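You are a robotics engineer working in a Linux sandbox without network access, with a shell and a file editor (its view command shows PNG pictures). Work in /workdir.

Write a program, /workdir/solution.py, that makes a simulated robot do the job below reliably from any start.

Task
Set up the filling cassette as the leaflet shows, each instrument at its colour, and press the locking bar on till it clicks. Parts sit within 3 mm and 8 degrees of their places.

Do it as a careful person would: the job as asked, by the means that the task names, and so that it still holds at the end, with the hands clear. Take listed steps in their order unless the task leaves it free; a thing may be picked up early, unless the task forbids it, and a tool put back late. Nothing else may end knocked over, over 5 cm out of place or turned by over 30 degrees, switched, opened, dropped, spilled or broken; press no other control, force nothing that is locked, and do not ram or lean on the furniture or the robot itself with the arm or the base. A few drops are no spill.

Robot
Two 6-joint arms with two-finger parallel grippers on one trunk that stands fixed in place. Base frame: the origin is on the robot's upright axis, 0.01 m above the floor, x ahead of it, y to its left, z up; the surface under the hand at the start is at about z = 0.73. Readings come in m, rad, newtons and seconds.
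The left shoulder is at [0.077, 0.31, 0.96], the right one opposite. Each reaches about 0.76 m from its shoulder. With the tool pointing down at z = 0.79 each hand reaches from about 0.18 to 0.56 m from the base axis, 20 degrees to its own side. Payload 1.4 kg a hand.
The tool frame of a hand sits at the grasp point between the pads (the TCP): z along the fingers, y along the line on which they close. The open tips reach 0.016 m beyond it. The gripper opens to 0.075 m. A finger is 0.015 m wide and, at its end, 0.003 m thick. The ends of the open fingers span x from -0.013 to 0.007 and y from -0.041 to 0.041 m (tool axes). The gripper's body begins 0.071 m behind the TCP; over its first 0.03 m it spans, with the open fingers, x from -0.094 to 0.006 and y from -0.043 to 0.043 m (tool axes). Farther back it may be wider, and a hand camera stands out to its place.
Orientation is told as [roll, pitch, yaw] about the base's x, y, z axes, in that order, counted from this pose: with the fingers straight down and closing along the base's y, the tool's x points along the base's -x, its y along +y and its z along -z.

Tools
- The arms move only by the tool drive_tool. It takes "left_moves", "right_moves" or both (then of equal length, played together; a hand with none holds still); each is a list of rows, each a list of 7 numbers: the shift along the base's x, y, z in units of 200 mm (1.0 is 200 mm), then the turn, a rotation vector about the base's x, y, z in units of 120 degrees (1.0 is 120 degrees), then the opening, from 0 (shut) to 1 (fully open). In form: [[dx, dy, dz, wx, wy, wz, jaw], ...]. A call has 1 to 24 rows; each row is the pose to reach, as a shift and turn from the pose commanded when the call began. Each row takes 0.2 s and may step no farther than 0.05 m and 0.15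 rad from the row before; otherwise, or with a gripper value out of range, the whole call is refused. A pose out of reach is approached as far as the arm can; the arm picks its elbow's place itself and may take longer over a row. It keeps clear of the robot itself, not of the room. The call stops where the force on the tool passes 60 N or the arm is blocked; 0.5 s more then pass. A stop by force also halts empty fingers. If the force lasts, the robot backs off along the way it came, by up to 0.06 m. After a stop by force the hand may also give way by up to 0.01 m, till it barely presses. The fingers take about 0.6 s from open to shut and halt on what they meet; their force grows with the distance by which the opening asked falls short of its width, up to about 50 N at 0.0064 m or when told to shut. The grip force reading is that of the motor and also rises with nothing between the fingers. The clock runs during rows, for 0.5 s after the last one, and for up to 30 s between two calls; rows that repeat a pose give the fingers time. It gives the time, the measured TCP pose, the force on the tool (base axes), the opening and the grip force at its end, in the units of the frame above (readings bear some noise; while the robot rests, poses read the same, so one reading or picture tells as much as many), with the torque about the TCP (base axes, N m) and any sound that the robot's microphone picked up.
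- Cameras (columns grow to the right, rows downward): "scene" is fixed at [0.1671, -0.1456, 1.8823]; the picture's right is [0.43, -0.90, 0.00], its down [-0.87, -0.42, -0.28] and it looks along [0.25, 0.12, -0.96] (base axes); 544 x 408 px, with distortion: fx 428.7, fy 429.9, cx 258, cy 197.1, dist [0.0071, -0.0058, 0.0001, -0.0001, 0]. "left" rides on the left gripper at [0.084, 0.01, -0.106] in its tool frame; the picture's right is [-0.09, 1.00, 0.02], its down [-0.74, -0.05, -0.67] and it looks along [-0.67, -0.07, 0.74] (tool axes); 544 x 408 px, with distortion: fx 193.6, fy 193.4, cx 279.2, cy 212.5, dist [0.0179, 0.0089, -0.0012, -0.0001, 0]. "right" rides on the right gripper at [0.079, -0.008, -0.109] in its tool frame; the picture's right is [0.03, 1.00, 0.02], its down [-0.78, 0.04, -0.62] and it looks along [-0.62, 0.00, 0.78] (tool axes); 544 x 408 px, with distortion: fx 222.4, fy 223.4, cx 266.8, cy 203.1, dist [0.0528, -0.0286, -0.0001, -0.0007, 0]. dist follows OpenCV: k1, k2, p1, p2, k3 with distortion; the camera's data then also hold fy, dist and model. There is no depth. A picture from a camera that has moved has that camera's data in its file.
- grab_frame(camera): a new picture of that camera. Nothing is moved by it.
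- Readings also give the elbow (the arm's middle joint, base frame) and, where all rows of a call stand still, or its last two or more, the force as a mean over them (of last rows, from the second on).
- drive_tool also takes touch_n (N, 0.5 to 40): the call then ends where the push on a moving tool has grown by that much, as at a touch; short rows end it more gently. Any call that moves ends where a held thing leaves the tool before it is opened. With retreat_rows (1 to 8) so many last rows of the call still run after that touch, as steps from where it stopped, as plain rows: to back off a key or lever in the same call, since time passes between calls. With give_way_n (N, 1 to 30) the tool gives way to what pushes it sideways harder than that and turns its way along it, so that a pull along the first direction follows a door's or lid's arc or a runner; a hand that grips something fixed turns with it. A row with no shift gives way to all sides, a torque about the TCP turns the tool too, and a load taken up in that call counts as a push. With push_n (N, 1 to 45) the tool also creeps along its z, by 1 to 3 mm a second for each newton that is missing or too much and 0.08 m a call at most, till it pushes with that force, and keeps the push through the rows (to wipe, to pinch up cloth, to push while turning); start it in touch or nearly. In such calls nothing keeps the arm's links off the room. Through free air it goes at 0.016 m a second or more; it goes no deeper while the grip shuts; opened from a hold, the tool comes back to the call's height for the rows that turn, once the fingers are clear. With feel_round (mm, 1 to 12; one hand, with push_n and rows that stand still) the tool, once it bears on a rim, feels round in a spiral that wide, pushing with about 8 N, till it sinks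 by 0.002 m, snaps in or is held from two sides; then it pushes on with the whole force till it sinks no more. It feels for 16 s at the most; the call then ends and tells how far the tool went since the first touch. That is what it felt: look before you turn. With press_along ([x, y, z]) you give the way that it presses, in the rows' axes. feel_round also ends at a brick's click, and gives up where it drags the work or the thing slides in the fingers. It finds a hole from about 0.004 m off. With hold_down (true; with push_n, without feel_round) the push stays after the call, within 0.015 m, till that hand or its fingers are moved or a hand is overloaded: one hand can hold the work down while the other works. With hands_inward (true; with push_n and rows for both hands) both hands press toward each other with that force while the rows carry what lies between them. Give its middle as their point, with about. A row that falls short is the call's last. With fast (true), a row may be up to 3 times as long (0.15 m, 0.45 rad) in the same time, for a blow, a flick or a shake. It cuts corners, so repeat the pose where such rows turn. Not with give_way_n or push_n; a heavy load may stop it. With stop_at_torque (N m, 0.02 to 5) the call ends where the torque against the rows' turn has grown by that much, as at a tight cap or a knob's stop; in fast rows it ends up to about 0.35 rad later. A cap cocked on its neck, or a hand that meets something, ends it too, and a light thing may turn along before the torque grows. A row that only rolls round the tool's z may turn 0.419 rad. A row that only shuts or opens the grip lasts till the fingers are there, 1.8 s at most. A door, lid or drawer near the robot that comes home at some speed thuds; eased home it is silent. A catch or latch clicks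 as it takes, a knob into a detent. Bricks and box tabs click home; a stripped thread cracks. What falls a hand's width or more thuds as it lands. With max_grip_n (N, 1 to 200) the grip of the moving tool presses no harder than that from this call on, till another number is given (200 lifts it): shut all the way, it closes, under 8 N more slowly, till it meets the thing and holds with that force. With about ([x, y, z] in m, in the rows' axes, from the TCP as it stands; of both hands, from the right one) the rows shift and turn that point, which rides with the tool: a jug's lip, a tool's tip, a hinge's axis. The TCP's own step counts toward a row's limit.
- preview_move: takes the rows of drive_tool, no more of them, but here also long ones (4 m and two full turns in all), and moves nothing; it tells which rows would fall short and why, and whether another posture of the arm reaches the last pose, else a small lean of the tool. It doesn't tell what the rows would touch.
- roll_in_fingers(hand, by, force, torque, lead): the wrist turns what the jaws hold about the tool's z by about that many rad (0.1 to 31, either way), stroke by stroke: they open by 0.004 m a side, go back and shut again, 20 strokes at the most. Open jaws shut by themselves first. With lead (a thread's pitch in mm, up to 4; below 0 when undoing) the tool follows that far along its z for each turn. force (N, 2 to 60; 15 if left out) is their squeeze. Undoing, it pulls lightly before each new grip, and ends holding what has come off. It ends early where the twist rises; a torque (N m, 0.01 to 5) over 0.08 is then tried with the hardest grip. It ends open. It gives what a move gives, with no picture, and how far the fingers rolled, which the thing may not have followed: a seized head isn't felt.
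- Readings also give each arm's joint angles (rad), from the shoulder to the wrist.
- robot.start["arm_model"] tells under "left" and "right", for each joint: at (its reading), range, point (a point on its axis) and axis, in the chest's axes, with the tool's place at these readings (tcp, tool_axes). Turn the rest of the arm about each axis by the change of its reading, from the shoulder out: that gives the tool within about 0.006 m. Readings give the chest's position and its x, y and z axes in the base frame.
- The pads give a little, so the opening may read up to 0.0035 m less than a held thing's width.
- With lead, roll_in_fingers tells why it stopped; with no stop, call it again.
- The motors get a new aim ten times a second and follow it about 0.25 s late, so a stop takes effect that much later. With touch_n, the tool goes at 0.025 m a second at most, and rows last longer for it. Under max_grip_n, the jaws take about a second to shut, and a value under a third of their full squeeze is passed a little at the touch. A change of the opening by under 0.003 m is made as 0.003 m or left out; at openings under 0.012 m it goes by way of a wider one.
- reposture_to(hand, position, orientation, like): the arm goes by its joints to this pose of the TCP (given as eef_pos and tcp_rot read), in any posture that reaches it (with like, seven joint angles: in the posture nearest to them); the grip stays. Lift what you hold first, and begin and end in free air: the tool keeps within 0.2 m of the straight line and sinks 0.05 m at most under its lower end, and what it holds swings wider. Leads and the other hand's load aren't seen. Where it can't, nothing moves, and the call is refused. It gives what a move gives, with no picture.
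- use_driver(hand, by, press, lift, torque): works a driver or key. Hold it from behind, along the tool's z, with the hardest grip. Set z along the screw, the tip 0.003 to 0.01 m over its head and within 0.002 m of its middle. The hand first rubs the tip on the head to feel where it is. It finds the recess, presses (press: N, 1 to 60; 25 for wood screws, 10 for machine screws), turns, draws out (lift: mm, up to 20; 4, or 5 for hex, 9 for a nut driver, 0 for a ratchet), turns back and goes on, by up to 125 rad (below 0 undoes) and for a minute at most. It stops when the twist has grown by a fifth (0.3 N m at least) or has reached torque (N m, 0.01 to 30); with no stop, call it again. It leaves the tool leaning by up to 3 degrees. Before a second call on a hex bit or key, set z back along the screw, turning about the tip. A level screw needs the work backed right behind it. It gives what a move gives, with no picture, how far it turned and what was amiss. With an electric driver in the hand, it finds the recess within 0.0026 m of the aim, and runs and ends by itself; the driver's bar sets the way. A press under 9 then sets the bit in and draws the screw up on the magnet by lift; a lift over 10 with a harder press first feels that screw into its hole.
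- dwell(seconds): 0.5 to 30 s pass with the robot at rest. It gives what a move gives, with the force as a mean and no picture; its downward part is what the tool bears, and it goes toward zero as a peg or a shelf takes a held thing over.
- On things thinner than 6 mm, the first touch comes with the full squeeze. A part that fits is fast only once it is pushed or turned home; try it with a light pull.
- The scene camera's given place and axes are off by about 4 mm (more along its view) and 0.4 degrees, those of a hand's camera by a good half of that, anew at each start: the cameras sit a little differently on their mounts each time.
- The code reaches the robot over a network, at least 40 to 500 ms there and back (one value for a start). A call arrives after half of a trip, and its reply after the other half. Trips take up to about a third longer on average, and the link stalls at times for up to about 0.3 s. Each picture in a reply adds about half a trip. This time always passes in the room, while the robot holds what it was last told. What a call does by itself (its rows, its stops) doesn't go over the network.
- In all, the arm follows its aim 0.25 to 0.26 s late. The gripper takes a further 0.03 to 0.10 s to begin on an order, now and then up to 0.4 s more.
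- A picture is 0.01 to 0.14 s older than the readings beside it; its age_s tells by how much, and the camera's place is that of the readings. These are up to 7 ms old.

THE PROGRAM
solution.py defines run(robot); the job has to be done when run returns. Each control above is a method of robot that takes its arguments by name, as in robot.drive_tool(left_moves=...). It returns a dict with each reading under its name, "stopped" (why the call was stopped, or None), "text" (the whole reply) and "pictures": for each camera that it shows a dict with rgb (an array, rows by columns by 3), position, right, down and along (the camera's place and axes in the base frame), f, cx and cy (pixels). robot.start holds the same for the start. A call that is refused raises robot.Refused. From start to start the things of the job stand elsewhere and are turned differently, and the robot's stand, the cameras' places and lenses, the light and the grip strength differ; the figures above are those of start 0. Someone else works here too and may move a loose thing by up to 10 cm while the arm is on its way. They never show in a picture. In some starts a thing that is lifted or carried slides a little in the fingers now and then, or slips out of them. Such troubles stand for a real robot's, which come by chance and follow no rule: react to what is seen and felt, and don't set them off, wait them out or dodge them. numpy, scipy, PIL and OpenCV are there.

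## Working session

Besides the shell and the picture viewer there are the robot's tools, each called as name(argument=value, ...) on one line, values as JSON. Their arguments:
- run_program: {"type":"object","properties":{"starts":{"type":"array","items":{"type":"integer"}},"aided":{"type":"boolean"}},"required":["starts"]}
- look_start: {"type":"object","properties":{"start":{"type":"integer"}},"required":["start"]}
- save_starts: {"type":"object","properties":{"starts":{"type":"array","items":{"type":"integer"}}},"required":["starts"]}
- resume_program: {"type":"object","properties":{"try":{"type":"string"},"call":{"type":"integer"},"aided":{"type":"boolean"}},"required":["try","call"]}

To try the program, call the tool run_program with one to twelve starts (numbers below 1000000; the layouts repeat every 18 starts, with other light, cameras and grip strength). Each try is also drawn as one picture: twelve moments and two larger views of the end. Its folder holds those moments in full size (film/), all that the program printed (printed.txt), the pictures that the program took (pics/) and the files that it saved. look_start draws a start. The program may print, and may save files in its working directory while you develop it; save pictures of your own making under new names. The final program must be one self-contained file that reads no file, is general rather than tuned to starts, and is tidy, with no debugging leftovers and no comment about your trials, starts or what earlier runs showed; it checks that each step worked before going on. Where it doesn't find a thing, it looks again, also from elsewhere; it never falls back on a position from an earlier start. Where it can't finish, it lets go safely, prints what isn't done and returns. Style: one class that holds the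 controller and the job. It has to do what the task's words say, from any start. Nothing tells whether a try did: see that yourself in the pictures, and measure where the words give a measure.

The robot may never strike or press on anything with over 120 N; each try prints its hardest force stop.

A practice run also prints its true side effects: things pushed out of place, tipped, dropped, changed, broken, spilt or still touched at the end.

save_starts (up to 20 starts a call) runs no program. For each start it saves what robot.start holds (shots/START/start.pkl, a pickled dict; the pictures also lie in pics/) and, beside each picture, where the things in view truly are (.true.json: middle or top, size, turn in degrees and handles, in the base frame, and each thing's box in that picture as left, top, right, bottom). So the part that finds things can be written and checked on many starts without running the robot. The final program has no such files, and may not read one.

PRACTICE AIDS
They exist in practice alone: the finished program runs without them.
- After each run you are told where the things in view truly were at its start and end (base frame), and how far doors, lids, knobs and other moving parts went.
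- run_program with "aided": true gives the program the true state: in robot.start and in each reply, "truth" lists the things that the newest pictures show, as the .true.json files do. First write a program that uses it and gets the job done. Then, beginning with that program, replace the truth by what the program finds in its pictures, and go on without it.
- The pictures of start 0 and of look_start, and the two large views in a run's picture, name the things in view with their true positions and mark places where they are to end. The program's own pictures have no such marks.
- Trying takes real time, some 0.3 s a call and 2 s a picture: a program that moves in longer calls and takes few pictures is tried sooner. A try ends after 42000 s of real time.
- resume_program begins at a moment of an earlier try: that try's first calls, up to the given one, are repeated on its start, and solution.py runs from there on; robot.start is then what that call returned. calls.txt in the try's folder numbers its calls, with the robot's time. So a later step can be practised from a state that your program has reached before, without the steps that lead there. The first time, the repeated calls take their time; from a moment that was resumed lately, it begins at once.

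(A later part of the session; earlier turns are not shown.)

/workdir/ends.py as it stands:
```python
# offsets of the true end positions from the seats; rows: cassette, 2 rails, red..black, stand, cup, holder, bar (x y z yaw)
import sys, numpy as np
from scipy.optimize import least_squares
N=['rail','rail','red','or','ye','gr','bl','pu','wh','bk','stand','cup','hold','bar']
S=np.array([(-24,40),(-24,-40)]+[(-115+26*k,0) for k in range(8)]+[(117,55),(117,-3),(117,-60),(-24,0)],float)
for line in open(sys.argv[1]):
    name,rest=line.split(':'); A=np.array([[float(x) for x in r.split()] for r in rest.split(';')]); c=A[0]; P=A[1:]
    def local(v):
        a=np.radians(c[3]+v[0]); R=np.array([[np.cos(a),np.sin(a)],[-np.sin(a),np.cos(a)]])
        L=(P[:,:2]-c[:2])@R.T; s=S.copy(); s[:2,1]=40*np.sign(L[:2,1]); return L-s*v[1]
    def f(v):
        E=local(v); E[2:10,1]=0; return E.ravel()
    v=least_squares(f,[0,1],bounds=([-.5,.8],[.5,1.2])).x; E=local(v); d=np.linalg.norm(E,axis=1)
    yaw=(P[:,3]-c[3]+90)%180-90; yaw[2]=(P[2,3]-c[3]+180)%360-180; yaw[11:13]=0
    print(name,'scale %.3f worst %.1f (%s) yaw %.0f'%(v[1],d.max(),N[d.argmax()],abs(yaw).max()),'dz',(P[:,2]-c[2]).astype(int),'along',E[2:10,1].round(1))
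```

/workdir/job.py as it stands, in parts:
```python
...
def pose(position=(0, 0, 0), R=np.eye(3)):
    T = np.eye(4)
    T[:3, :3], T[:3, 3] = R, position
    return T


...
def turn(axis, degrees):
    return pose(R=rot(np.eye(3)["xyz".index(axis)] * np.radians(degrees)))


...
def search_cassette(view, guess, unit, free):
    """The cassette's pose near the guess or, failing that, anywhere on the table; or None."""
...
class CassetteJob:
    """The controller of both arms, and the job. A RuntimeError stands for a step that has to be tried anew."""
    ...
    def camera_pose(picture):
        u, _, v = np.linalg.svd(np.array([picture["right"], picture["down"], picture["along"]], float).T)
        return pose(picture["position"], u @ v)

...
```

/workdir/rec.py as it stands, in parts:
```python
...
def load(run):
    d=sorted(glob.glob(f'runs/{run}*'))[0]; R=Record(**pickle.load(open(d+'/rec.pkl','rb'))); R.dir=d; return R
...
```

run_program(starts=[324,326,327,328,329,330,331,332,333,334,335,336])

```text
start 324: the program ran to its end; ended at 894 s after 534 calls; force stops 0; side effects: none; picture: runs/057_start324/film.png
truly, at the start (base frame, m): filling cassette middle [0.468, -0.162, 0.749], turned 98.0 degrees; silicone rail middle [0.468, -0.479, 0.747], turned 89.0 degrees; silicone rail middle [0.501, -0.474, 0.747], turned 93.0 degrees; red mirror middle [0.487, 0.116, 0.752], turned -84.0 degrees; orange explorer middle [0.478, 0.206, 0.752], turned -84.0 degrees; yellow pocket probe middle [0.494, 0.056, 0.752], turned -84.0 degrees; green excavator middle [0.471, 0.266, 0.752], turned -84.0 degrees; blue plugger middle [0.481, 0.176, 0.752], turned -84.0 degrees; purple burnisher middle [0.49, 0.086, 0.752], turned -84.0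 degrees; white liner applicator middle [0.475, 0.235, 0.752], turned -84.0 degrees; black composite paddle middle [0.484, 0.145, 0.752], turned -84.0 degrees; red bur stand middle [0.608, -0.372, 0.756], turned 10.0 degrees; liner cup middle [0.587, -0.458, 0.751], turned -168.0 degrees; pellet holder middle [0.626, -0.559, 0.754], turned -9.0 degrees; locking bar middle [0.546, -0.482, 0.747], turned 99.0 degrees; cream fittings tray middle [0.531, -0.473, 0.736], turned -87.0 degrees
truly, at the end (base frame, m): filling cassette middle [0.468, -0.162, 0.749], turned 98.0 degrees; silicone rail middle [0.513, -0.18, 0.747], turned 98.0 degrees; silicone rail middle [0.43, -0.191, 0.747], turned 98.0 degrees; red mirror middle [0.483, -0.28, 0.752], turned 98.0 degrees; orange explorer middle [0.48, -0.253, 0.752], turned -82.0 degrees; yellow pocket probe middle [0.477, -0.226, 0.752], turned -82.0 degrees; green excavator middle [0.473, -0.199, 0.752], turned -82.0 degrees; blue plugger middle [0.47, -0.172, 0.752], turned -82.0 degrees; purple burnisher middle [0.465, -0.146, 0.752], turned -82.0 degrees; white liner applicator middle [0.463, -0.119, 0.752], turned -82.0 degrees; black composite paddle middle [0.458, -0.093, 0.752], turned -82.0 degrees; red bur stand middle [0.395, -0.049, 0.756], turned 98.0 degrees; liner cup middle [0.455, -0.041, 0.751], turned -71.0 degrees; pellet holder middle [0.513, -0.033, 0.755], turned 72.0 degrees; locking bar middle [0.471, -0.186, 0.768], turned 98.0 degrees; cream fittings tray middle [0.531, -0.473, 0.736], turned -87.0 degrees
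The cassette is set up, and the locking bar has clicked.

start 326: the program ran to its end; ended at 798 s after 457 calls; force stops 0; side effects: none; picture: runs/057_start326/film.png
truly, at the start (base frame, m): filling cassette middle [0.469, 0.002, 0.753], turned -80.0 degrees; silicone rail middle [0.466, -0.325, 0.752], turned 108.0 degrees; silicone rail middle [0.507, -0.329, 0.752], turned 116.0 degrees; red mirror middle [0.457, 0.268, 0.756], turned -103.0 degrees; orange explorer middle [0.475, 0.347, 0.756], turned -103.0 degrees; yellow pocket probe middle [0.446, 0.216, 0.756], turned -103.0 degrees; green excavator middle [0.487, 0.399, 0.756], turned -103.0 degrees; blue plugger middle [0.469, 0.321, 0.756], turned -103.0 degrees; purple burnisher middle [0.451, 0.242, 0.756], turned -103.0 degrees; white liner applicator middle [0.481, 0.372, 0.756], turned -103.0 degrees; black composite paddle middle [0.463, 0.294, 0.756], turned -103.0 degrees; red bur stand middle [0.563, -0.217, 0.761], turned -148.0 degrees; liner cup middle [0.566, -0.283, 0.756], turned 128.0 degrees; pellet holder middle [0.605, -0.368, 0.759], turned -99.0 degrees; locking bar middle [0.535, -0.305, 0.752], turned 111.0 degrees; grey drying tray middle [0.466, 0.307, 0.749], turned -103.0 degrees
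truly, at the end (base frame, m): filling cassette middle [0.469, 0.002, 0.753], turned -80.0 degrees; silicone rail middle [0.429, 0.017, 0.752], turned 99.0 degrees; silicone rail middle [0.502, 0.03, 0.752], turned 100.0 degrees; red mirror middle [0.452, 0.107, 0.756], turned -80.0 degrees; orange explorer middle [0.454, 0.083, 0.756], turned -80.0 degrees; yellow pocket probe middle [0.46, 0.059, 0.756], turned -80.0 degrees; green excavator middle [0.464, 0.036, 0.756], turned -80.0 degrees; blue plugger middle [0.467, 0.012, 0.756], turned -80.0 degrees; purple burnisher middle [0.472, -0.011, 0.756], turned -80.0 degrees; white liner applicator middle [0.476, -0.035, 0.756], turned -80.0 degrees; black composite paddle middle [0.479, -0.06, 0.756], turned -80.0 degrees; red bur stand middle [0.537, -0.097, 0.76], turned -80.0 degrees; liner cup middle [0.485, -0.106, 0.755], turned -150.0 degrees; pellet holder middle [0.432, -0.115, 0.759], turned -17.0 degrees; locking bar middle [0.465, 0.024, 0.771], turned 100.0 degrees; cream fittings tray middle [0.52, -0.311, 0.742], turned -69.0 degrees
The cassette is set up, and the locking bar has clicked.

start 327: the program ran to its end; ended at 815 s after 484 calls; force stops 0; side effects: none; picture: runs/057_start327/film.png
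truly, at the start (base frame, m): filling cassette middle [0.394, -0.124, 0.752], turned -91.0 degrees; silicone rail middle [0.289, -0.443, 0.75], turned 96.0 degrees; silicone rail middle [0.339, -0.434, 0.75], turned 101.0 degrees; red mirror middle [0.373, 0.153, 0.755], turned -84.0 degrees; orange explorer middle [0.363, 0.245, 0.755], turned -84.0 degrees; yellow pocket probe middle [0.38, 0.094, 0.755], turned -84.0 degrees; green excavator middle [0.357, 0.305, 0.755], turned -84.0 degrees; blue plugger middle [0.367, 0.215, 0.755], turned -84.0 degrees; purple burnisher middle [0.377, 0.124, 0.755], turned -84.0 degrees; white liner applicator middle [0.36, 0.275, 0.755], turned -84.0 degrees; black composite paddle middle [0.37, 0.184, 0.755], turned -84.0 degrees; red bur stand middle [0.438, -0.378, 0.76], turned 85.0 degrees; liner cup middle [0.429, -0.441, 0.754], turned 169.0 degrees; pellet holder middle [0.423, -0.504, 0.758], turned -104.0 degrees; locking bar middle [0.385, -0.449, 0.75], turned 92.0 degrees; grey drying tray middle [0.368, 0.199, 0.747], turned -84.0 degrees
truly, at the end (base frame, m): filling cassette middle [0.394, -0.124, 0.752], turned -91.0 degrees; silicone rail middle [0.352, -0.098, 0.75], turned 89.0 degrees; silicone rail middle [0.437, -0.099, 0.75], turned 89.0 degrees; red mirror middle [0.396, -0.002, 0.755], turned -91.0 degrees; orange explorer middle [0.397, -0.03, 0.755], turned -91.0 degrees; yellow pocket probe middle [0.396, -0.057, 0.755], turned -91.0 degrees; green excavator middle [0.395, -0.085, 0.755], turned -91.0 degrees; blue plugger middle [0.395, -0.113, 0.755], turned -91.0 degrees; purple burnisher middle [0.393, -0.139, 0.755], turned -91.0 degrees; white liner applicator middle [0.393, -0.167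, 0.755], turned -91.0 degrees; black composite paddle middle [0.393, -0.194, 0.755], turned -91.0 degrees; red bur stand middle [0.45, -0.248, 0.76], turned -91.0 degrees; liner cup middle [0.389, -0.247, 0.754], turned -117.0 degrees; pellet holder middle [0.327, -0.246, 0.758], turned 29.0 degrees; locking bar middle [0.394, -0.099, 0.772], turned 89.0 degrees; cream fittings tray middle [0.371, -0.445, 0.739], turned -86.0 degrees
The cassette is set up, and the locking bar has clicked.

start 328: the program ran to its end; ended at 1327 s after 601 calls; force stops 0; side effects: none; picture: runs/057_start328/film.png
truly, at the start (base frame, m): filling cassette middle [0.505, -0.053, 0.76], turned -94.0 degrees; silicone rail middle [0.497, -0.378, 0.759], turned 106.0 degrees; silicone rail middle [0.534, -0.392, 0.759], turned -76.0 degrees; red mirror middle [0.51, 0.2, 0.763], turned -98.0 degrees; orange explorer middle [0.522, 0.283, 0.763], turned -98.0 degrees; yellow pocket probe middle [0.503, 0.145, 0.763], turned -98.0 degrees; green excavator middle [0.529, 0.337, 0.763], turned -98.0 degrees; blue plugger middle [0.518, 0.255, 0.763], turned -98.0 degrees; purple burnisher middle [0.514, 0.227, 0.763], turned 82.0 degrees; white liner applicator middle [0.526, 0.31, 0.763], turned -98.0 degrees; black composite paddle middle [0.507, 0.172, 0.763], turned 82.0 degrees; red bur stand middle [0.589, -0.282, 0.768], turned 37.0 degrees; liner cup middle [0.612, -0.35, 0.763], turned -16.0 degrees; pellet holder middle [0.66, -0.398, 0.766], turned -108.0 degrees; locking bar middle [0.574, -0.369, 0.759], turned 109.0 degrees; cream fittings tray middle [0.563, -0.367, 0.749], turned -73.0 degrees
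truly, at the end (base frame, m): filling cassette middle [0.505, -0.052, 0.76], turned -94.0 degrees; silicone rail middle [0.468, -0.026, 0.759], turned 86.0 degrees; silicone rail middle [0.546, -0.031, 0.759], turned -94.0 degrees; red mirror middle [0.512, 0.058, 0.763], turned -94.0 degrees; orange explorer middle [0.512, 0.034, 0.763], turned -94.0 degrees; yellow pocket probe middle [0.509, 0.009, 0.763], turned -94.0 degrees; green excavator middle [0.508, -0.016, 0.763], turned -94.0 degrees; blue plugger middle [0.506, -0.041, 0.763], turned -94.0 degrees; purple burnisher middle [0.503, -0.066, 0.763], turned 86.0 degrees; white liner applicator middle [0.503, -0.091, 0.763], turned -94.0 degrees; black composite paddle middle [0.5, -0.116, 0.763], turned 86.0 degrees; red bur stand middle [0.551, -0.168, 0.767], turned 86.0 degrees; liner cup middle [0.495, -0.165, 0.763], turned 56.0 degrees; pellet holder middle [0.44, -0.16, 0.766], turned -66.0 degrees; locking bar middle [0.507, -0.029, 0.779], turned 86.0 degrees; cream fittings tray middle [0.563, -0.367, 0.749], turned -73.0 degrees
The cassette is set up, and the locking bar has clicked.

start 329: the program ran to its end; ended at 918 s after 487 calls; force stops 0; side effects: none; picture: runs/057_start329/film.png
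truly, at the start (base frame, m): filling cassette middle [0.414, 0.006, 0.761], turned -87.0 degrees; silicone rail middle [0.347, -0.31, 0.759], turned 95.0 degrees; silicone rail middle [0.394, -0.318, 0.759], turned -80.0 degrees; red mirror middle [0.45, 0.264, 0.765], turned -89.0 degrees; orange explorer middle [0.448, 0.354, 0.765], turned -89.0 degrees; yellow pocket probe middle [0.452, 0.204, 0.765], turned -89.0 degrees; green excavator middle [0.447, 0.413, 0.765], turned -89.0 degrees; blue plugger middle [0.451, 0.234, 0.765], turned -89.0 degrees; purple burnisher middle [0.449, 0.324, 0.765], turned -89.0 degrees; white liner applicator middle [0.448, 0.383, 0.765], turned -89.0 degrees; black composite paddle middle [0.45, 0.293, 0.765], turned -89.0 degrees; red bur stand middle [0.513, -0.244, 0.769], turned -58.0 degrees; liner cup middle [0.516, -0.322, 0.763], turned 93.0 degrees; pellet holder middle [0.534, -0.367, 0.767], turned 61.0 degrees; locking bar middle [0.465, -0.305, 0.757], turned 92.0 degrees; grey drying tray middle [0.449, 0.308, 0.756], turned -89.0 degrees
truly, at the end (base frame, m): filling cassette middle [0.365, -0.159, 0.761], turned -105.0 degrees; silicone rail middle [0.411, -0.146, 0.759], turned 75.0 degrees; silicone rail middle [0.331, -0.124, 0.759], turned -105.0 degrees; red mirror middle [0.395, -0.044, 0.764], turned -105.0 degrees; orange explorer middle [0.388, -0.07, 0.764], turned -105.0 degrees; yellow pocket probe middle [0.382, -0.096, 0.764], turned -105.0 degrees; green excavator middle [0.375, -0.123, 0.764], turned -105.0 degrees; blue plugger middle [0.368, -0.148, 0.764], turned -105.0 degrees; purple burnisher middle [0.36, -0.173, 0.764], turned -105.0 degrees; white liner applicator middle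 [0.354, -0.201, 0.764], turned -105.0 degrees; black composite paddle middle [0.347, -0.226, 0.764], turned -106.0 degrees; red bur stand middle [0.388, -0.291, 0.769], turned 75.0 degrees; liner cup middle [0.33, -0.276, 0.764], turned 167.0 degrees; pellet holder middle [0.274, -0.26, 0.767], turned 89.0 degrees; locking bar middle [0.371, -0.136, 0.781], turned 75.0 degrees; cream fittings tray middle [0.431, -0.456, 0.748], turned -84.0 degrees
The cassette is set up, and the locking bar has clicked.

start 330: the program ran to its end; ended at 1094 s after 601 calls; force stops 0; side effects: none; picture: runs/057_start330/film.png
truly, at the start (base frame, m): filling cassette middle [0.527, -0.026, 0.761], turned -83.0 degrees; silicone rail middle [0.463, -0.393, 0.759], turned 100.0 degrees; silicone rail middle [0.494, -0.381, 0.759], turned 98.0 degrees; red mirror middle [0.5, 0.244, 0.764], turned -92.0 degrees; orange explorer middle [0.504, 0.335, 0.764], turned -92.0 degrees; yellow pocket probe middle [0.498, 0.184, 0.764], turned -92.0 degrees; green excavator middle [0.506, 0.395, 0.764], turned -92.0 degrees; blue plugger middle [0.503, 0.305, 0.764], turned -92.0 degrees; purple burnisher middle [0.505, 0.364, 0.764], turned 88.0 degrees; white liner applicator middle [0.499, 0.214, 0.764], turned 88.0 degrees; black composite paddle middle [0.501, 0.274, 0.764], turned -92.0 degrees; red bur stand middle [0.582, -0.289, 0.768], turned 151.0 degrees; liner cup middle [0.591, -0.36, 0.763], turned -59.0 degrees; pellet holder middle [0.616, -0.434, 0.767], turned 88.0 degrees; locking bar middle [0.54, -0.353, 0.759], turned 103.0 degrees; cream fittings tray middle [0.525, -0.366, 0.748], turned -73.0 degrees
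truly, at the end (base frame, m): filling cassette middle [0.527, -0.026, 0.761], turned -83.0 degrees; silicone rail middle [0.484, -0.005, 0.759], turned 97.0 degrees; silicone rail middle [0.566, 0.004, 0.759], turned 96.0 degrees; red mirror middle [0.513, 0.093, 0.764], turned -83.0 degrees; orange explorer middle [0.517, 0.066, 0.764], turned -83.0 degrees; yellow pocket probe middle [0.521, 0.039, 0.764], turned -83.0 degrees; green excavator middle [0.522, 0.012, 0.764], turned -83.0 degrees; blue plugger middle [0.526, -0.015, 0.764], turned -83.0 degrees; purple burnisher middle [0.529, -0.041, 0.764], turned 96.0 degrees; white liner applicator middle [0.533, -0.068, 0.764], turned 96.0 degrees; black composite paddle middle [0.537, -0.094, 0.764], turned -84.0 degrees; red bur stand middle [0.598, -0.141, 0.768], turned 97.0 degrees; liner cup middle [0.538, -0.147, 0.763], turned 8.0 degrees; pellet holder middle [0.48, -0.153, 0.767], turned 154.0 degrees; locking bar middle [0.525, -0.001, 0.78], turned 96.0 degrees; cream fittings tray middle [0.525, -0.366, 0.748], turned -73.0 degrees
The cassette is set up, and the locking bar has clicked.

start 331: the program ran to its end; ended at 679 s after 389 calls; force stops 0; side effects: none; picture: runs/057_start331/film.png
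truly, at the start (base frame, m): filling cassette middle [0.358, 0.003, 0.761], turned -87.0 degrees; silicone rail middle [0.311, -0.283, 0.759], turned 91.0 degrees; silicone rail middle [0.355, -0.279, 0.759], turned 87.0 degrees; red mirror middle [0.393, 0.281, 0.764], turned -85.0 degrees; orange explorer middle [0.396, 0.253, 0.764], turned -85.0 degrees; yellow pocket probe middle [0.398, 0.225, 0.764], turned -85.0 degrees; green excavator middle [0.381, 0.421, 0.764], turned -85.0 degrees; blue plugger middle [0.388, 0.338, 0.764], turned -85.0 degrees; purple burnisher middle [0.386, 0.366, 0.764], turned -85.0 degrees; white liner applicator middle [0.383, 0.393, 0.764], turned -85.0 degrees; black composite paddle middle [0.391, 0.309, 0.764], turned -85.0 degrees; red bur stand middle [0.456, -0.222, 0.768], turned 116.0 degrees; liner cup middle [0.442, -0.269, 0.763], turned 9.0 degrees; pellet holder middle [0.446, -0.388, 0.767], turned -39.0 degrees; locking bar middle [0.382, -0.286, 0.759], turned -94.0 degrees; cream fittings tray middle [0.385, -0.3, 0.749], turned -91.0 degrees
truly, at the end (base frame, m): filling cassette middle [0.358, 0.003, 0.761], turned -87.0 degrees; silicone rail middle [0.396, 0.028, 0.76], turned 93.0 degrees; silicone rail middle [0.318, 0.024, 0.76], turned 93.0 degrees; red mirror middle [0.352, 0.115, 0.764], turned -87.0 degrees; orange explorer middle [0.354, 0.09, 0.764], turned -87.0 degrees; yellow pocket probe middle [0.355, 0.064, 0.764], turned -87.0 degrees; green excavator middle [0.356, 0.038, 0.764], turned -87.0 degrees; blue plugger middle [0.358, 0.014, 0.764], turned -87.0 degrees; purple burnisher middle [0.359, -0.011, 0.764], turned -87.0 degrees; white liner applicator middle [0.36, -0.038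, 0.764], turned -87.0 degrees; black composite paddle middle [0.361, -0.063, 0.764], turned -87.0 degrees; red bur stand middle [0.417, -0.109, 0.768], turned -87.0 degrees; liner cup middle [0.361, -0.111, 0.764], turned 69.0 degrees; pellet holder middle [0.305, -0.115, 0.767], turned 36.0 degrees; locking bar middle [0.357, 0.026, 0.78], turned -87.0 degrees; cream fittings tray middle [0.385, -0.3, 0.749], turned -91.0 degrees
The cassette is set up, and the locking bar has clicked.

start 332: the program ran to its end; ended at 724 s after 395 calls; force stops 0; side effects: none; picture: runs/057_start332/film.png
truly, at the start (base frame, m): filling cassette middle [0.441, -0.083, 0.749], turned -84.0 degrees; silicone rail middle [0.374, -0.419, 0.747], turned -94.0 degrees; silicone rail middle [0.437, -0.398, 0.747], turned 82.0 degrees; red mirror middle [0.397, 0.192, 0.753], turned -79.0 degrees; orange explorer middle [0.38, 0.281, 0.753], turned -79.0 degrees; yellow pocket probe middle [0.41, 0.131, 0.753], turned -79.0 degrees; green excavator middle [0.368, 0.342, 0.753], turned -79.0 degrees; blue plugger middle [0.386, 0.251, 0.753], turned -79.0 degrees; purple burnisher middle [0.404, 0.162, 0.753], turned -79.0 degrees; white liner applicator middle [0.374, 0.311, 0.753], turned -79.0 degrees; black composite paddle middle [0.392, 0.221, 0.753], turned -79.0 degrees; red bur stand middle [0.53, -0.35, 0.757], turned 116.0 degrees; liner cup middle [0.519, -0.409, 0.751], turned -52.0 degrees; pellet holder middle [0.531, -0.476, 0.755], turned -56.0 degrees; locking bar middle [0.471, -0.411, 0.747], turned 84.0 degrees; cream fittings tray middle [0.454, -0.409, 0.736], turned -96.0 degrees
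truly, at the end (base frame, m): filling cassette middle [0.441, -0.083, 0.749], turned -84.0 degrees; silicone rail middle [0.396, -0.062, 0.748], turned -84.0 degrees; silicone rail middle [0.48, -0.053, 0.748], turned 96.0 degrees; red mirror middle [0.427, 0.038, 0.753], turned -84.0 degrees; orange explorer middle [0.43, 0.01, 0.753], turned -84.0 degrees; yellow pocket probe middle [0.433, -0.017, 0.753], turned -84.0 degrees; green excavator middle [0.437, -0.043, 0.753], turned -84.0 degrees; blue plugger middle [0.44, -0.072, 0.753], turned -84.0 degrees; purple burnisher middle [0.442, -0.098, 0.753], turned -84.0 degrees; white liner applicator middle [0.446, -0.126, 0.753], turned -84.0 degrees; black composite paddle middle [0.449, -0.153, 0.753], turned -84.0 degrees; red bur stand middle [0.512, -0.199, 0.757], turned -84.0 degrees; liner cup middle [0.451, -0.207, 0.752], turned 28.0 degrees; pellet holder middle [0.391, -0.213, 0.756], turned -22.0 degrees; locking bar middle [0.438, -0.058, 0.769], turned 96.0 degrees; cream fittings tray middle [0.454, -0.409, 0.736], turned -96.0 degrees
The cassette is set up, and the locking bar has clicked.

start 333: the program ran to its end; ended at 1065 s after 565 calls; force stops 0; side effects: none; picture: runs/057_start333/film.png
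truly, at the start (base frame, m): filling cassette middle [0.494, -0.132, 0.753], turned -95.0 degrees; silicone rail middle [0.435, -0.427, 0.752], turned 90.0 degrees; silicone rail middle [0.49, -0.421, 0.752], turned 87.0 degrees; red mirror middle [0.498, 0.126, 0.756], turned -87.0 degrees; orange explorer middle [0.492, 0.266, 0.756], turned -87.0 degrees; yellow pocket probe middle [0.502, 0.07, 0.756], turned -87.0 degrees; green excavator middle [0.495, 0.21, 0.756], turned -87.0 degrees; blue plugger middle [0.496, 0.182, 0.756], turned -87.0 degrees; purple burnisher middle [0.5, 0.098, 0.756], turned -87.0 degrees; white liner applicator middle [0.493, 0.237, 0.756], turned -87.0 degrees; black composite paddle middle [0.498, 0.153, 0.756], turned -87.0 degrees; red bur stand middle [0.594, -0.361, 0.761], turned 99.0 degrees; liner cup middle [0.596, -0.449, 0.756], turned 13.0 degrees; pellet holder middle [0.57, -0.399, 0.759], turned 164.0 degrees; locking bar middle [0.523, -0.413, 0.752], turned -95.0 degrees; cream fittings tray middle [0.516, -0.423, 0.742], turned -93.0 degrees
truly, at the end (base frame, m): filling cassette middle [0.494, -0.132, 0.753], turned -95.0 degrees; silicone rail middle [0.535, -0.112, 0.752], turned 85.0 degrees; silicone rail middle [0.457, -0.105, 0.752], turned 85.0 degrees; red mirror middle [0.504, -0.021, 0.756], turned -95.0 degrees; orange explorer middle [0.502, -0.046, 0.756], turned -96.0 degrees; yellow pocket probe middle [0.499, -0.071, 0.756], turned -95.0 degrees; green excavator middle [0.497, -0.096, 0.756], turned -96.0 degrees; blue plugger middle [0.495, -0.122, 0.756], turned -95.0 degrees; purple burnisher middle [0.491, -0.147, 0.756], turned -95.0 degrees; white liner applicator middle [0.491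, -0.171, 0.756], turned -96.0 degrees; black composite paddle middle [0.488, -0.196, 0.756], turned -96.0 degrees; red bur stand middle [0.537, -0.25, 0.76], turned -95.0 degrees; liner cup middle [0.481, -0.244, 0.755], turned 82.0 degrees; pellet holder middle [0.426, -0.239, 0.759], turned -131.0 degrees; locking bar middle [0.496, -0.109, 0.772], turned -95.0 degrees; cream fittings tray middle [0.517, -0.423, 0.742], turned -93.0 degrees
The cassette is set up, and the locking bar has clicked.

start 334: the program ran to its end; ended at 901 s after 534 calls; force stops 0; side effects: none; picture: runs/057_start334/film.png
truly, at the start (base frame, m): filling cassette middle [0.506, -0.07, 0.756], turned 155.0 degrees; silicone rail middle [0.428, -0.379, 0.754], turned 80.0 degrees; silicone rail middle [0.468, -0.395, 0.754], turned 83.0 degrees; red mirror middle [0.517, 0.193, 0.759], turned -87.0 degrees; orange explorer middle [0.512, 0.28, 0.759], turned -87.0 degrees; yellow pocket probe middle [0.521, 0.135, 0.759], turned -87.0 degrees; green excavator middle [0.509, 0.338, 0.759], turned -87.0 degrees; blue plugger middle [0.514, 0.251, 0.759], turned -87.0 degrees; purple burnisher middle [0.519, 0.165, 0.759], turned -87.0 degrees; white liner applicator middle [0.511, 0.308, 0.759], turned -87.0 degrees; black composite paddle middle [0.516, 0.221, 0.759], turned -87.0 degrees; red bur stand middle [0.571, -0.355, 0.763], turned -131.0 degrees; liner cup middle [0.569, -0.42, 0.758], turned 60.0 degrees; pellet holder middle [0.563, -0.521, 0.762], turned 31.0 degrees; locking bar middle [0.511, -0.407, 0.754], turned 87.0 degrees; cream fittings tray middle [0.496, -0.406, 0.744], turned -93.0 degrees
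truly, at the end (base frame, m): filling cassette middle [0.506, -0.07, 0.756], turned 155.0 degrees; silicone rail middle [0.544, -0.044, 0.754], turned 155.0 degrees; silicone rail middle [0.51, -0.116, 0.754], turned 155.0 degrees; red mirror middle [0.61, -0.118, 0.759], turned 155.0 degrees; orange explorer middle [0.586, -0.109, 0.759], turned -25.0 degrees; yellow pocket probe middle [0.563, -0.097, 0.759], turned -25.0 degrees; green excavator middle [0.54, -0.085, 0.759], turned 155.0 degrees; blue plugger middle [0.516, -0.074, 0.759], turned 155.0 degrees; purple burnisher middle [0.493, -0.063, 0.759], turned 155.0 degrees; white liner applicator middle [0.468, -0.053, 0.759], turned 155.0 degrees; black composite paddle middle [0.445, -0.041, 0.759], turned 155.0 degrees; red bur stand middle [0.377, -0.07, 0.763], turned 155.0 degrees; liner cup middle [0.402, -0.018, 0.758], turned 80.0 degrees; pellet holder middle [0.426, 0.033, 0.762], turned 80.0 degrees; locking bar middle [0.528, -0.08, 0.775], turned 155.0 degrees; cream fittings tray middle [0.496, -0.406, 0.744], turned -93.0 degrees
The cassette is set up, and the locking bar has clicked.

start 335: the program ran to its end; ended at 890 s after 501 calls; force stops 0; side effects: none; picture: runs/057_start335/film.png
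truly, at the start (base frame, m): filling cassette middle [0.479, -0.121, 0.749], turned 178.0 degrees; silicone rail middle [0.424, -0.468, 0.748], turned 92.0 degrees; silicone rail middle [0.478, -0.438, 0.748], turned 90.0 degrees; red mirror middle [0.495, 0.144, 0.752], turned -76.0 degrees; orange explorer middle [0.475, 0.226, 0.752], turned -76.0 degrees; yellow pocket probe middle [0.51, 0.09, 0.752], turned -76.0 degrees; green excavator middle [0.462, 0.28, 0.752], turned -76.0 degrees; blue plugger middle [0.482, 0.199, 0.752], turned -76.0 degrees; purple burnisher middle [0.503, 0.117, 0.752], turned -76.0 degrees; white liner applicator middle [0.469, 0.252, 0.752], turned -76.0 degrees; black composite paddle middle [0.489, 0.171, 0.752], turned -76.0 degrees; red bur stand middle [0.556, -0.377, 0.757], turned -91.0 degrees; liner cup middle [0.572, -0.449, 0.752], turned 16.0 degrees; pellet holder middle [0.552, -0.531, 0.755], turned 173.0 degrees; locking bar middle [0.51, -0.464, 0.748], turned 89.0 degrees; grey drying tray middle [0.486, 0.185, 0.745], turned -76.0 degrees
truly, at the end (base frame, m): filling cassette middle [0.479, -0.121, 0.749], turned 178.0 degrees; silicone rail middle [0.504, -0.083, 0.748], turned 178.0 degrees; silicone rail middle [0.501, -0.161, 0.748], turned 178.0 degrees; red mirror middle [0.59, -0.126, 0.752], turned 178.0 degrees; orange explorer middle [0.565, -0.124, 0.752], turned 177.0 degrees; yellow pocket probe middle [0.54, -0.123, 0.752], turned -3.0 degrees; green excavator middle [0.515, -0.123, 0.752], turned 178.0 degrees; blue plugger middle [0.491, -0.122, 0.752], turned 177.0 degrees; purple burnisher middle [0.465, -0.121, 0.752], turned 177.0 degrees; white liner applicator middle [0.441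, -0.12, 0.752], turned 177.0 degrees; black composite paddle middle [0.416, -0.117, 0.752], turned 177.0 degrees; red bur stand middle [0.364, -0.169, 0.756], turned -2.0 degrees; liner cup middle [0.368, -0.113, 0.752], turned 57.0 degrees; pellet holder middle [0.37, -0.059, 0.755], turned -131.0 degrees; locking bar middle [0.502, -0.122, 0.768], turned 178.0 degrees; cream fittings tray middle [0.498, -0.454, 0.738], turned -94.0 degrees
The cassette is set up, and the locking bar has clicked.

start 336: the program ran to its end; ended at 1214 s after 610 calls; force stops 0; side effects: none; picture: runs/057_start336/film.png
truly, at the start (base frame, m): filling cassette middle [0.524, -0.045, 0.758], turned 11.0 degrees; silicone rail middle [0.473, -0.393, 0.757], turned -81.0 degrees; silicone rail middle [0.524, -0.37, 0.757], turned 84.0 degrees; red mirror middle [0.511, 0.163, 0.761], turned -95.0 degrees; orange explorer middle [0.518, 0.244, 0.761], turned -95.0 degrees; yellow pocket probe middle [0.507, 0.11, 0.761], turned -95.0 degrees; green excavator middle [0.522, 0.296, 0.761], turned -95.0 degrees; blue plugger middle [0.516, 0.217, 0.761], turned -95.0 degrees; purple burnisher middle [0.509, 0.137, 0.761], turned -95.0 degrees; white liner applicator middle [0.52, 0.27, 0.761], turned -95.0 degrees; black composite paddle middle [0.514, 0.19, 0.761], turned -95.0 degrees; red bur stand middle [0.613, -0.296, 0.765], turned -54.0 degrees; liner cup middle [0.62, -0.412, 0.761], turned -109.0 degrees; pellet holder middle [0.593, -0.477, 0.764], turned -145.0 degrees; locking bar middle [0.56, -0.371, 0.757], turned 87.0 degrees; cream fittings tray middle [0.546, -0.383, 0.747], turned -93.0 degrees
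truly, at the end (base frame, m): filling cassette middle [0.526, -0.043, 0.758], turned 11.0 degrees; silicone rail middle [0.511, -0.084, 0.756], turned 11.0 degrees; silicone rail middle [0.498, -0.011, 0.756], turned -170.0 degrees; red mirror middle [0.423, -0.063, 0.761], turned 10.0 degrees; orange explorer middle [0.446, -0.057, 0.761], turned -169.0 degrees; yellow pocket probe middle [0.47, -0.055, 0.761], turned -169.0 degrees; green excavator middle [0.493, -0.049, 0.761], turned -170.0 degrees; blue plugger middle [0.516, -0.045, 0.761], turned -170.0 degrees; purple burnisher middle [0.54, -0.041, 0.761], turned -170.0 degrees; white liner applicator middle [0.564, -0.035, 0.761], turned -170.0 degrees; black composite paddle middle [0.587, -0.032, 0.761], turned -170.0 degrees; red bur stand middle [0.623, 0.026, 0.765], turned 11.0 degrees; liner cup middle [0.633, -0.026, 0.76], turned -69.0 degrees; pellet holder middle [0.643, -0.078, 0.763], turned -105.0 degrees; locking bar middle [0.505, -0.048, 0.775], turned -170.0 degrees; cream fittings tray middle [0.546, -0.383, 0.747], turned -93.0 degrees
The cassette is set up, and the locking bar has clicked.
```

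```bash
cd /workdir && cat > e57.txt <<'E'
324: 468 -162 749 98;513 -180 747 98;430 -191 747 98;483 -280 752 98;480 -253 752 -82;477 -226 752 -82;473 -199 752 -82;470 -172 752 -82;465 -146 752 -82;463 -119 752 -82;458 -93 752 -82;395 -49 756 98;455 -41 751 -71;513 -33 755 72;471 -186 768 98
326: 469 2 753 -80;429 17 752 99;502 30 752 100;452 107 756 -80;454 83 756 -80;460 59 756 -80;464 36 756 -80;467 12 756 -80;472 -11 756 -80;476 -35 756 -80;479 -60 756 -80;537 -97 760 -80;485 -106 755 -150;432 -115 759 -17;465 24 771 100
327: 394 -124 752 -91;352 -98 750 89;437 -99 750 89;396 -2 755 -91;397 -30 755 -91;396 -57 755 -91;395 -85 755 -91;395 -113 755 -91;393 -139 755 -91;393 -167 755 -91;393 -194 755 -91;450 -248 760 -91;389 -247 754 -117;327 -246 758 29;394 -99 772 89
328: 505 -52 760 -94;468 -26 759 86;546 -31 759 -94;512 58 763 -94;512 34 763 -94;509 9 763 -94;508 -16 763 -94;506 -41 763 -94;503 -66 763 86;503 -91 763 -94;500 -116 763 86;551 -168 767 86;495 -165 763 56;440 -160 766 -66;507 -29 779 86
329: 365 -159 761 -105;411 -146 759 75;331 -124 759 -105;395 -44 764 -105;388 -70 764 -105;382 -96 764 -105;375 -123 764 -105;368 -148 764 -105;360 -173 764 -105;354 -201 764 -105;347 -226 764 -106;388 -291 769 75;330 -276 764 167;274 -260 767 89;371 -136 781 75
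330: 527 -26 761 -83;484 -5 759 97;566 4 759 96;513 93 764 -83;517 66 764 -83;521 39 764 -83;522 12 764 -83;526 -15 764 -83;529 -41 764 96;533 -68 764 96;537 -94 764 -84;598 -141 768 97;538 -147 763 8;480 -153 767 154;525 -1 780 96
331: 358 3 761 -87;396 28 760 93;318 24 760 93;352 115 764 -87;354 90 764 -87;355 64 764 -87;356 38 764 -87;358 14 764 -87;359 -11 764 -87;360 -38 764 -87;361 -63 764 -87;417 -109 768 -87;361 -111 764 69;305 -115 767 36;357 26 780 -87
332: 441 -83 749 -84;396 -62 748 -84;480 -53 748 96;427 38 753 -84;430 10 753 -84;433 -17 753 -84;437 -43 753 -84;440 -72 753 -84;442 -98 753 -84;446 -126 753 -84;449 -153 753 -84;512 -199 757 -84;451 -207 752 28;391 -213 756 -22;438 -58 769 96
333: 494 -132 753 -95;535 -112 752 85;457 -105 752 85;504 -21 756 -95;502 -46 756 -96;499 -71 756 -95;497 -96 756 -96;495 -122 756 -95;491 -147 756 -95;491 -171 756 -96;488 -196 756 -96;537 -250 760 -95;481 -244 755 82;426 -239 759 -131;496 -109 772 -95
334: 506 -70 756 155;544 -44 754 155;510 -116 754 155;610 -118 759 155;586 -109 759 -25;563 -97 759 -25;540 -85 759 155;516 -74 759 155;493 -63 759 155;468 -53 759 155;445 -41 759 155;377 -70 763 155;402 -18 758 80;426 33 762 80;528 -80 775 155
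335: 479 -121 749 178;504 -83 748 178;501 -161 748 178;590 -126 752 178;565 -124 752 177;540 -123 752 -3;515 -123 752 178;491 -122 752 177;465 -121 752 177;441 -120 752 177;416 -117 752 177;364 -169 756 -2;368 -113 752 57;370 -59 755 -131;502 -122 768 178
336: 526 -43 758 11;511 -84 756 11;498 -11 756 -170;423 -63 761 10;446 -57 761 -169;470 -55 761 -169;493 -49 761 -170;516 -45 761 -170;540 -41 761 -170;564 -35 761 -170;587 -32 761 -170;623 26 765 11;633 -26 760 -69;643 -78 763 -105;505 -48 775 -170
E
python3 ends.py e57.txt | cut -c1-84
```

```text
324 scale 1.037 worst 1.4 (bl) yaw 0 dz [-2 -2  3  3  3  3  3  3  3  3  7  2  6 19] 
326 scale 0.929 worst 1.3 (or) yaw 1 dz [-1 -1  3  3  3  3  3  3  3  3  7  2  6 18] 
327 scale 1.056 worst 1.3 (hold) yaw 0 dz [-2 -2  3  3  3  3  3  3  3  3  8  2  6 20
328 scale 0.964 worst 1.5 (or) yaw 0 dz [-1 -1  3  3  3  3  3  3  3  3  7  3  6 19] 
329 scale 1.036 worst 1.4 (pu) yaw 1 dz [-2 -2  3  3  3  3  3  3  3  3  8  3  6 20] 
330 scale 1.038 worst 2.3 (bk) yaw 1 dz [-2 -2  3  3  3  3  3  3  3  3  7  2  6 19] 
331 scale 0.978 worst 1.2 (gr) yaw 0 dz [-1 -1  3  3  3  3  3  3  3  3  7  3  6 19] 
332 scale 1.057 worst 1.1 (gr) yaw 0 dz [-1 -1  4  4  4  4  4  4  4  4  8  3  7 20] 
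333 scale 0.968 worst 1.8 (pu) yaw 1 dz [-1 -1  3  3  3  3  3  3  3  3  7  2  6 19] 
334 scale 0.996 worst 1.4 (or) yaw 0 dz [-2 -2  3  3  3  3  3  3  3  3  7  2  6 19] 
335 scale 0.960 worst 1.7 (bk) yaw 1 dz [-1 -1  3  3  3  3  3  3  3  3  7  3  6 19] 
336 scale 0.921 worst 1.8 (ye) yaw 1 dz [-2 -2  3  3  3  3  3  3  3  3  7  2  5 17] 
```

View /workdir/runs/057_start329/film.png

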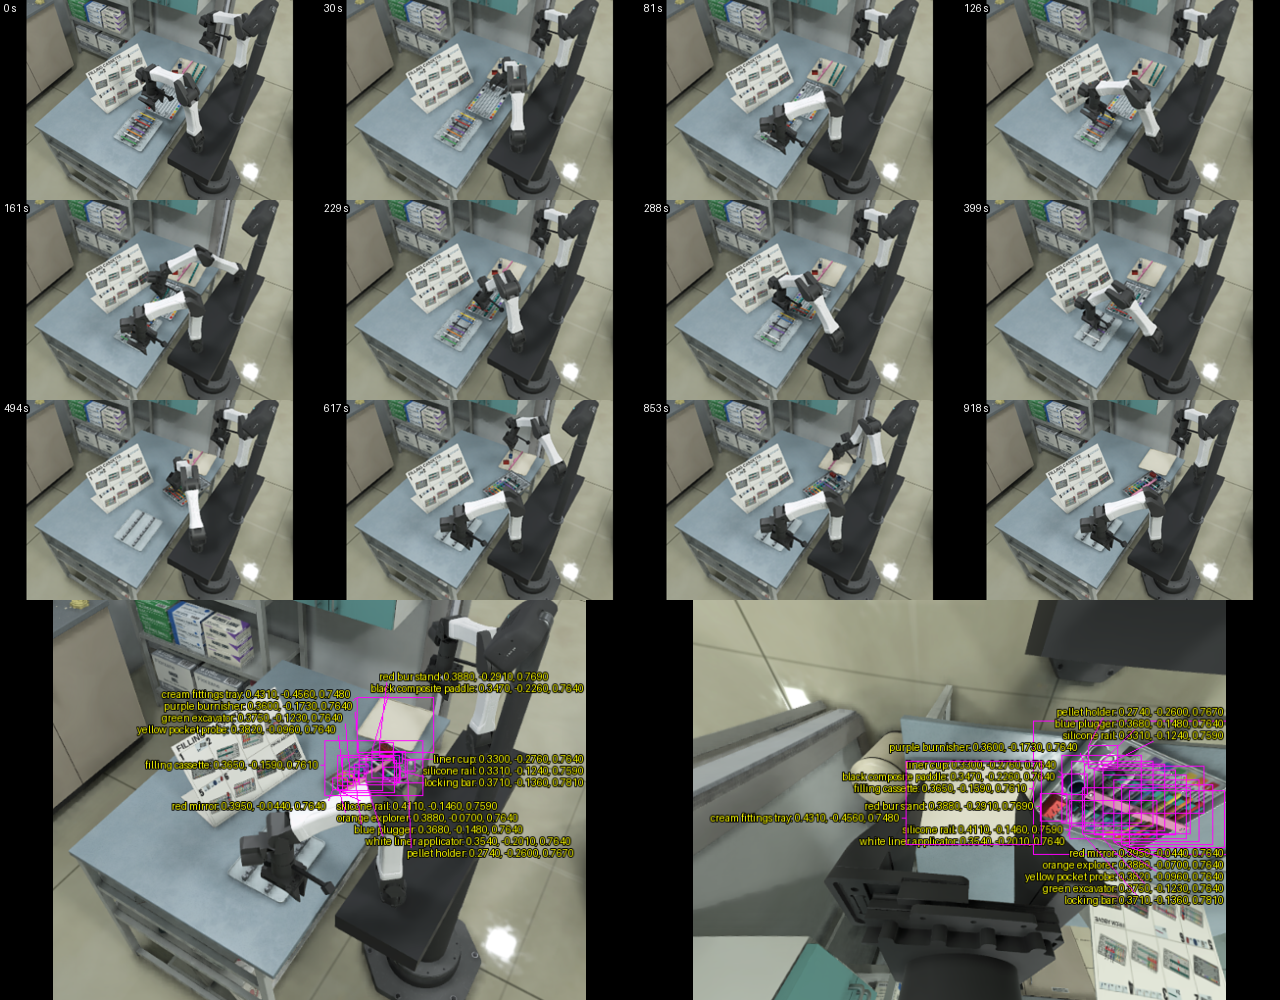

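```bash
cd /workdir && cat > x20.py <<'E'
import glob,json,cv2,sys,numpy as np,solution_v13 as S
np.set_printoptions(precision=0,suppress=True)
d='runs/057_start329'
calls=[l.split() for l in open(d+'/calls.txt') if 'grab' in l]
files=[f for f in sorted(glob.glob(d+'/pics/*.png')) if '/000_' not in f]
T=S.pose([.414,.006,.75])@S.turn('z',-87)
for c,f in zip(calls,files):
    if not 395<float(c[1])<500: continue
    p=json.load(open(f[:-4]+'.json')); rgb=cv2.imread(f)[...,::-1].astype(np.float32)
    fx=p.get('f',p.get('fx')); K=np.array([[fx,0,p['cx']],[0,p.get('fy',fx),p['cy']],[0,0,1]])
    v=S.Record(name='x',K=K,dist=np.array(p['dist']),maps={},camera=S.CassetteJob.camera_pose(p),free=np.ones(rgb.shape[:2],np.float32),rgb=rgb,glare=0,washed=np.zeros(rgb.shape[:2],np.float32))
    M=S.CassetteJob.camera_pose(dict(position=[.084,.01,-.106],right=[-.09,1,.02],down=[-.74,-.05,-.67],along=[-.67,-.07,.74]))
    F=S.search_cassette(v,T,.001035,v.free); print(c[0],c[1],f.split('/')[-1][:5],None if F is None else F[:3,3]*1e3,'tcp~',(v.camera@np.linalg.inv(M))[:3,3]*1e3)
E
python3 x20.py
```

```text
217 397.2 250_l None tcp~ [442. 324. 766.]
220 404.0 254_l [414.   6. 745.] tcp~ [405. -10. 796.]
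223 407.5 257_l [414.   5. 745.] tcp~ [407.  -9. 781.]
225 409.9 259_l None tcp~ [407.  -8. 768.]
230 417.7 264_l [414.   4. 745.] tcp~ [412.  -9. 831.]
232 422.8 267_l None tcp~ [439. 383. 824.]
235 428.2 270_l None tcp~ [439. 383. 787.]
240 434.1 275_l None tcp~ [439. 385. 767.]
243 441.7 278_l [414.   5. 745.] tcp~ [406. -38. 794.]
246 445.2 282_l [414.   5. 746.] tcp~ [407. -36. 780.]
248 447.7 284_l [415.   5. 745.] tcp~ [408. -36. 770.]
254 463.1 290_r [412.  12. 752.] tcp~ [413. -34. 839.]
257 472.3 294_l None tcp~ [421. 294. 820.]
260 477.9 297_l None tcp~ [420. 293. 787.]
265 483.6 302_l None tcp~ [420. 293. 765.]
268 491.0 305_l None tcp~ [386. -53. 795.]
```

```bash
cd /workdir && sed -i 's/395<float(c\[1\])<500/489<float(c[1])<560/' x20.py && python3 x20.py; sed -n '249,272p' runs/057_start329/calls.txt | tr '\n' ';' | sed 's/_tool//g'; python3 - <<'E'
import cv2,glob,numpy as np
ims=[]
for k in ('284_l','290_r','294_l','297_l','302_l','305_l'):
    im=cv2.imread(glob.glob(f'/workdir/runs/057_start329/pics/{k}*.png')[0])[:290][::-1,::-1].copy(); cv2.putText(im,k,(4,18),0,.6,(0,255,255),2); ims.append(im)
cv2.imwrite('/workdir/v/a.png',np.vstack([np.hstack(ims[:3]),np.hstack(ims[3:])]))
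E
```

```text
268 491.0 305_l None tcp~ [386. -53. 795.]
276 508.6 314_l None tcp~ [395. 106. 919.]
278 512.9 316_l None tcp~ [397. -25. 948.]
280 517.9 318_l None tcp~ [395. 207. 894.]
282 522.3 321_l None tcp~ [435. 290. 856.]
284 528.9 323_l None tcp~ [459. 303. 830.]
286 535.2 325_l None tcp~ [425. 296. 820.]
289 541.1 328_l None tcp~ [426. 294. 787.]
294 547.4 333_l None tcp~ [426. 293. 762.]
298 557.2 338_l None tcp~ [ 316. -218.  792.]
249 450.2 s drive;250 451.8 s drive;251 453.4 s drive;252 458.3 s drive;253 462.9 s drive;254 463.1 s grab_frame;255 468.5 s drive;256 472.0 s drive;257 472.3 s grab_frame;258 475.9 s drive;259 477.7 s drive;260 477.9 s grab_frame;261 479.1 s drive;262 480.9 s drive;263 481.8 s drive;264 483.4 s drive;265 483.6 s grab_frame;266 485.6 s drive;267 490.8 s drive;268 491.0 s grab_frame;269 494.1 s drive;270 499.4 s drive;271 501.2 s drive;272 502.3 s drive;
```

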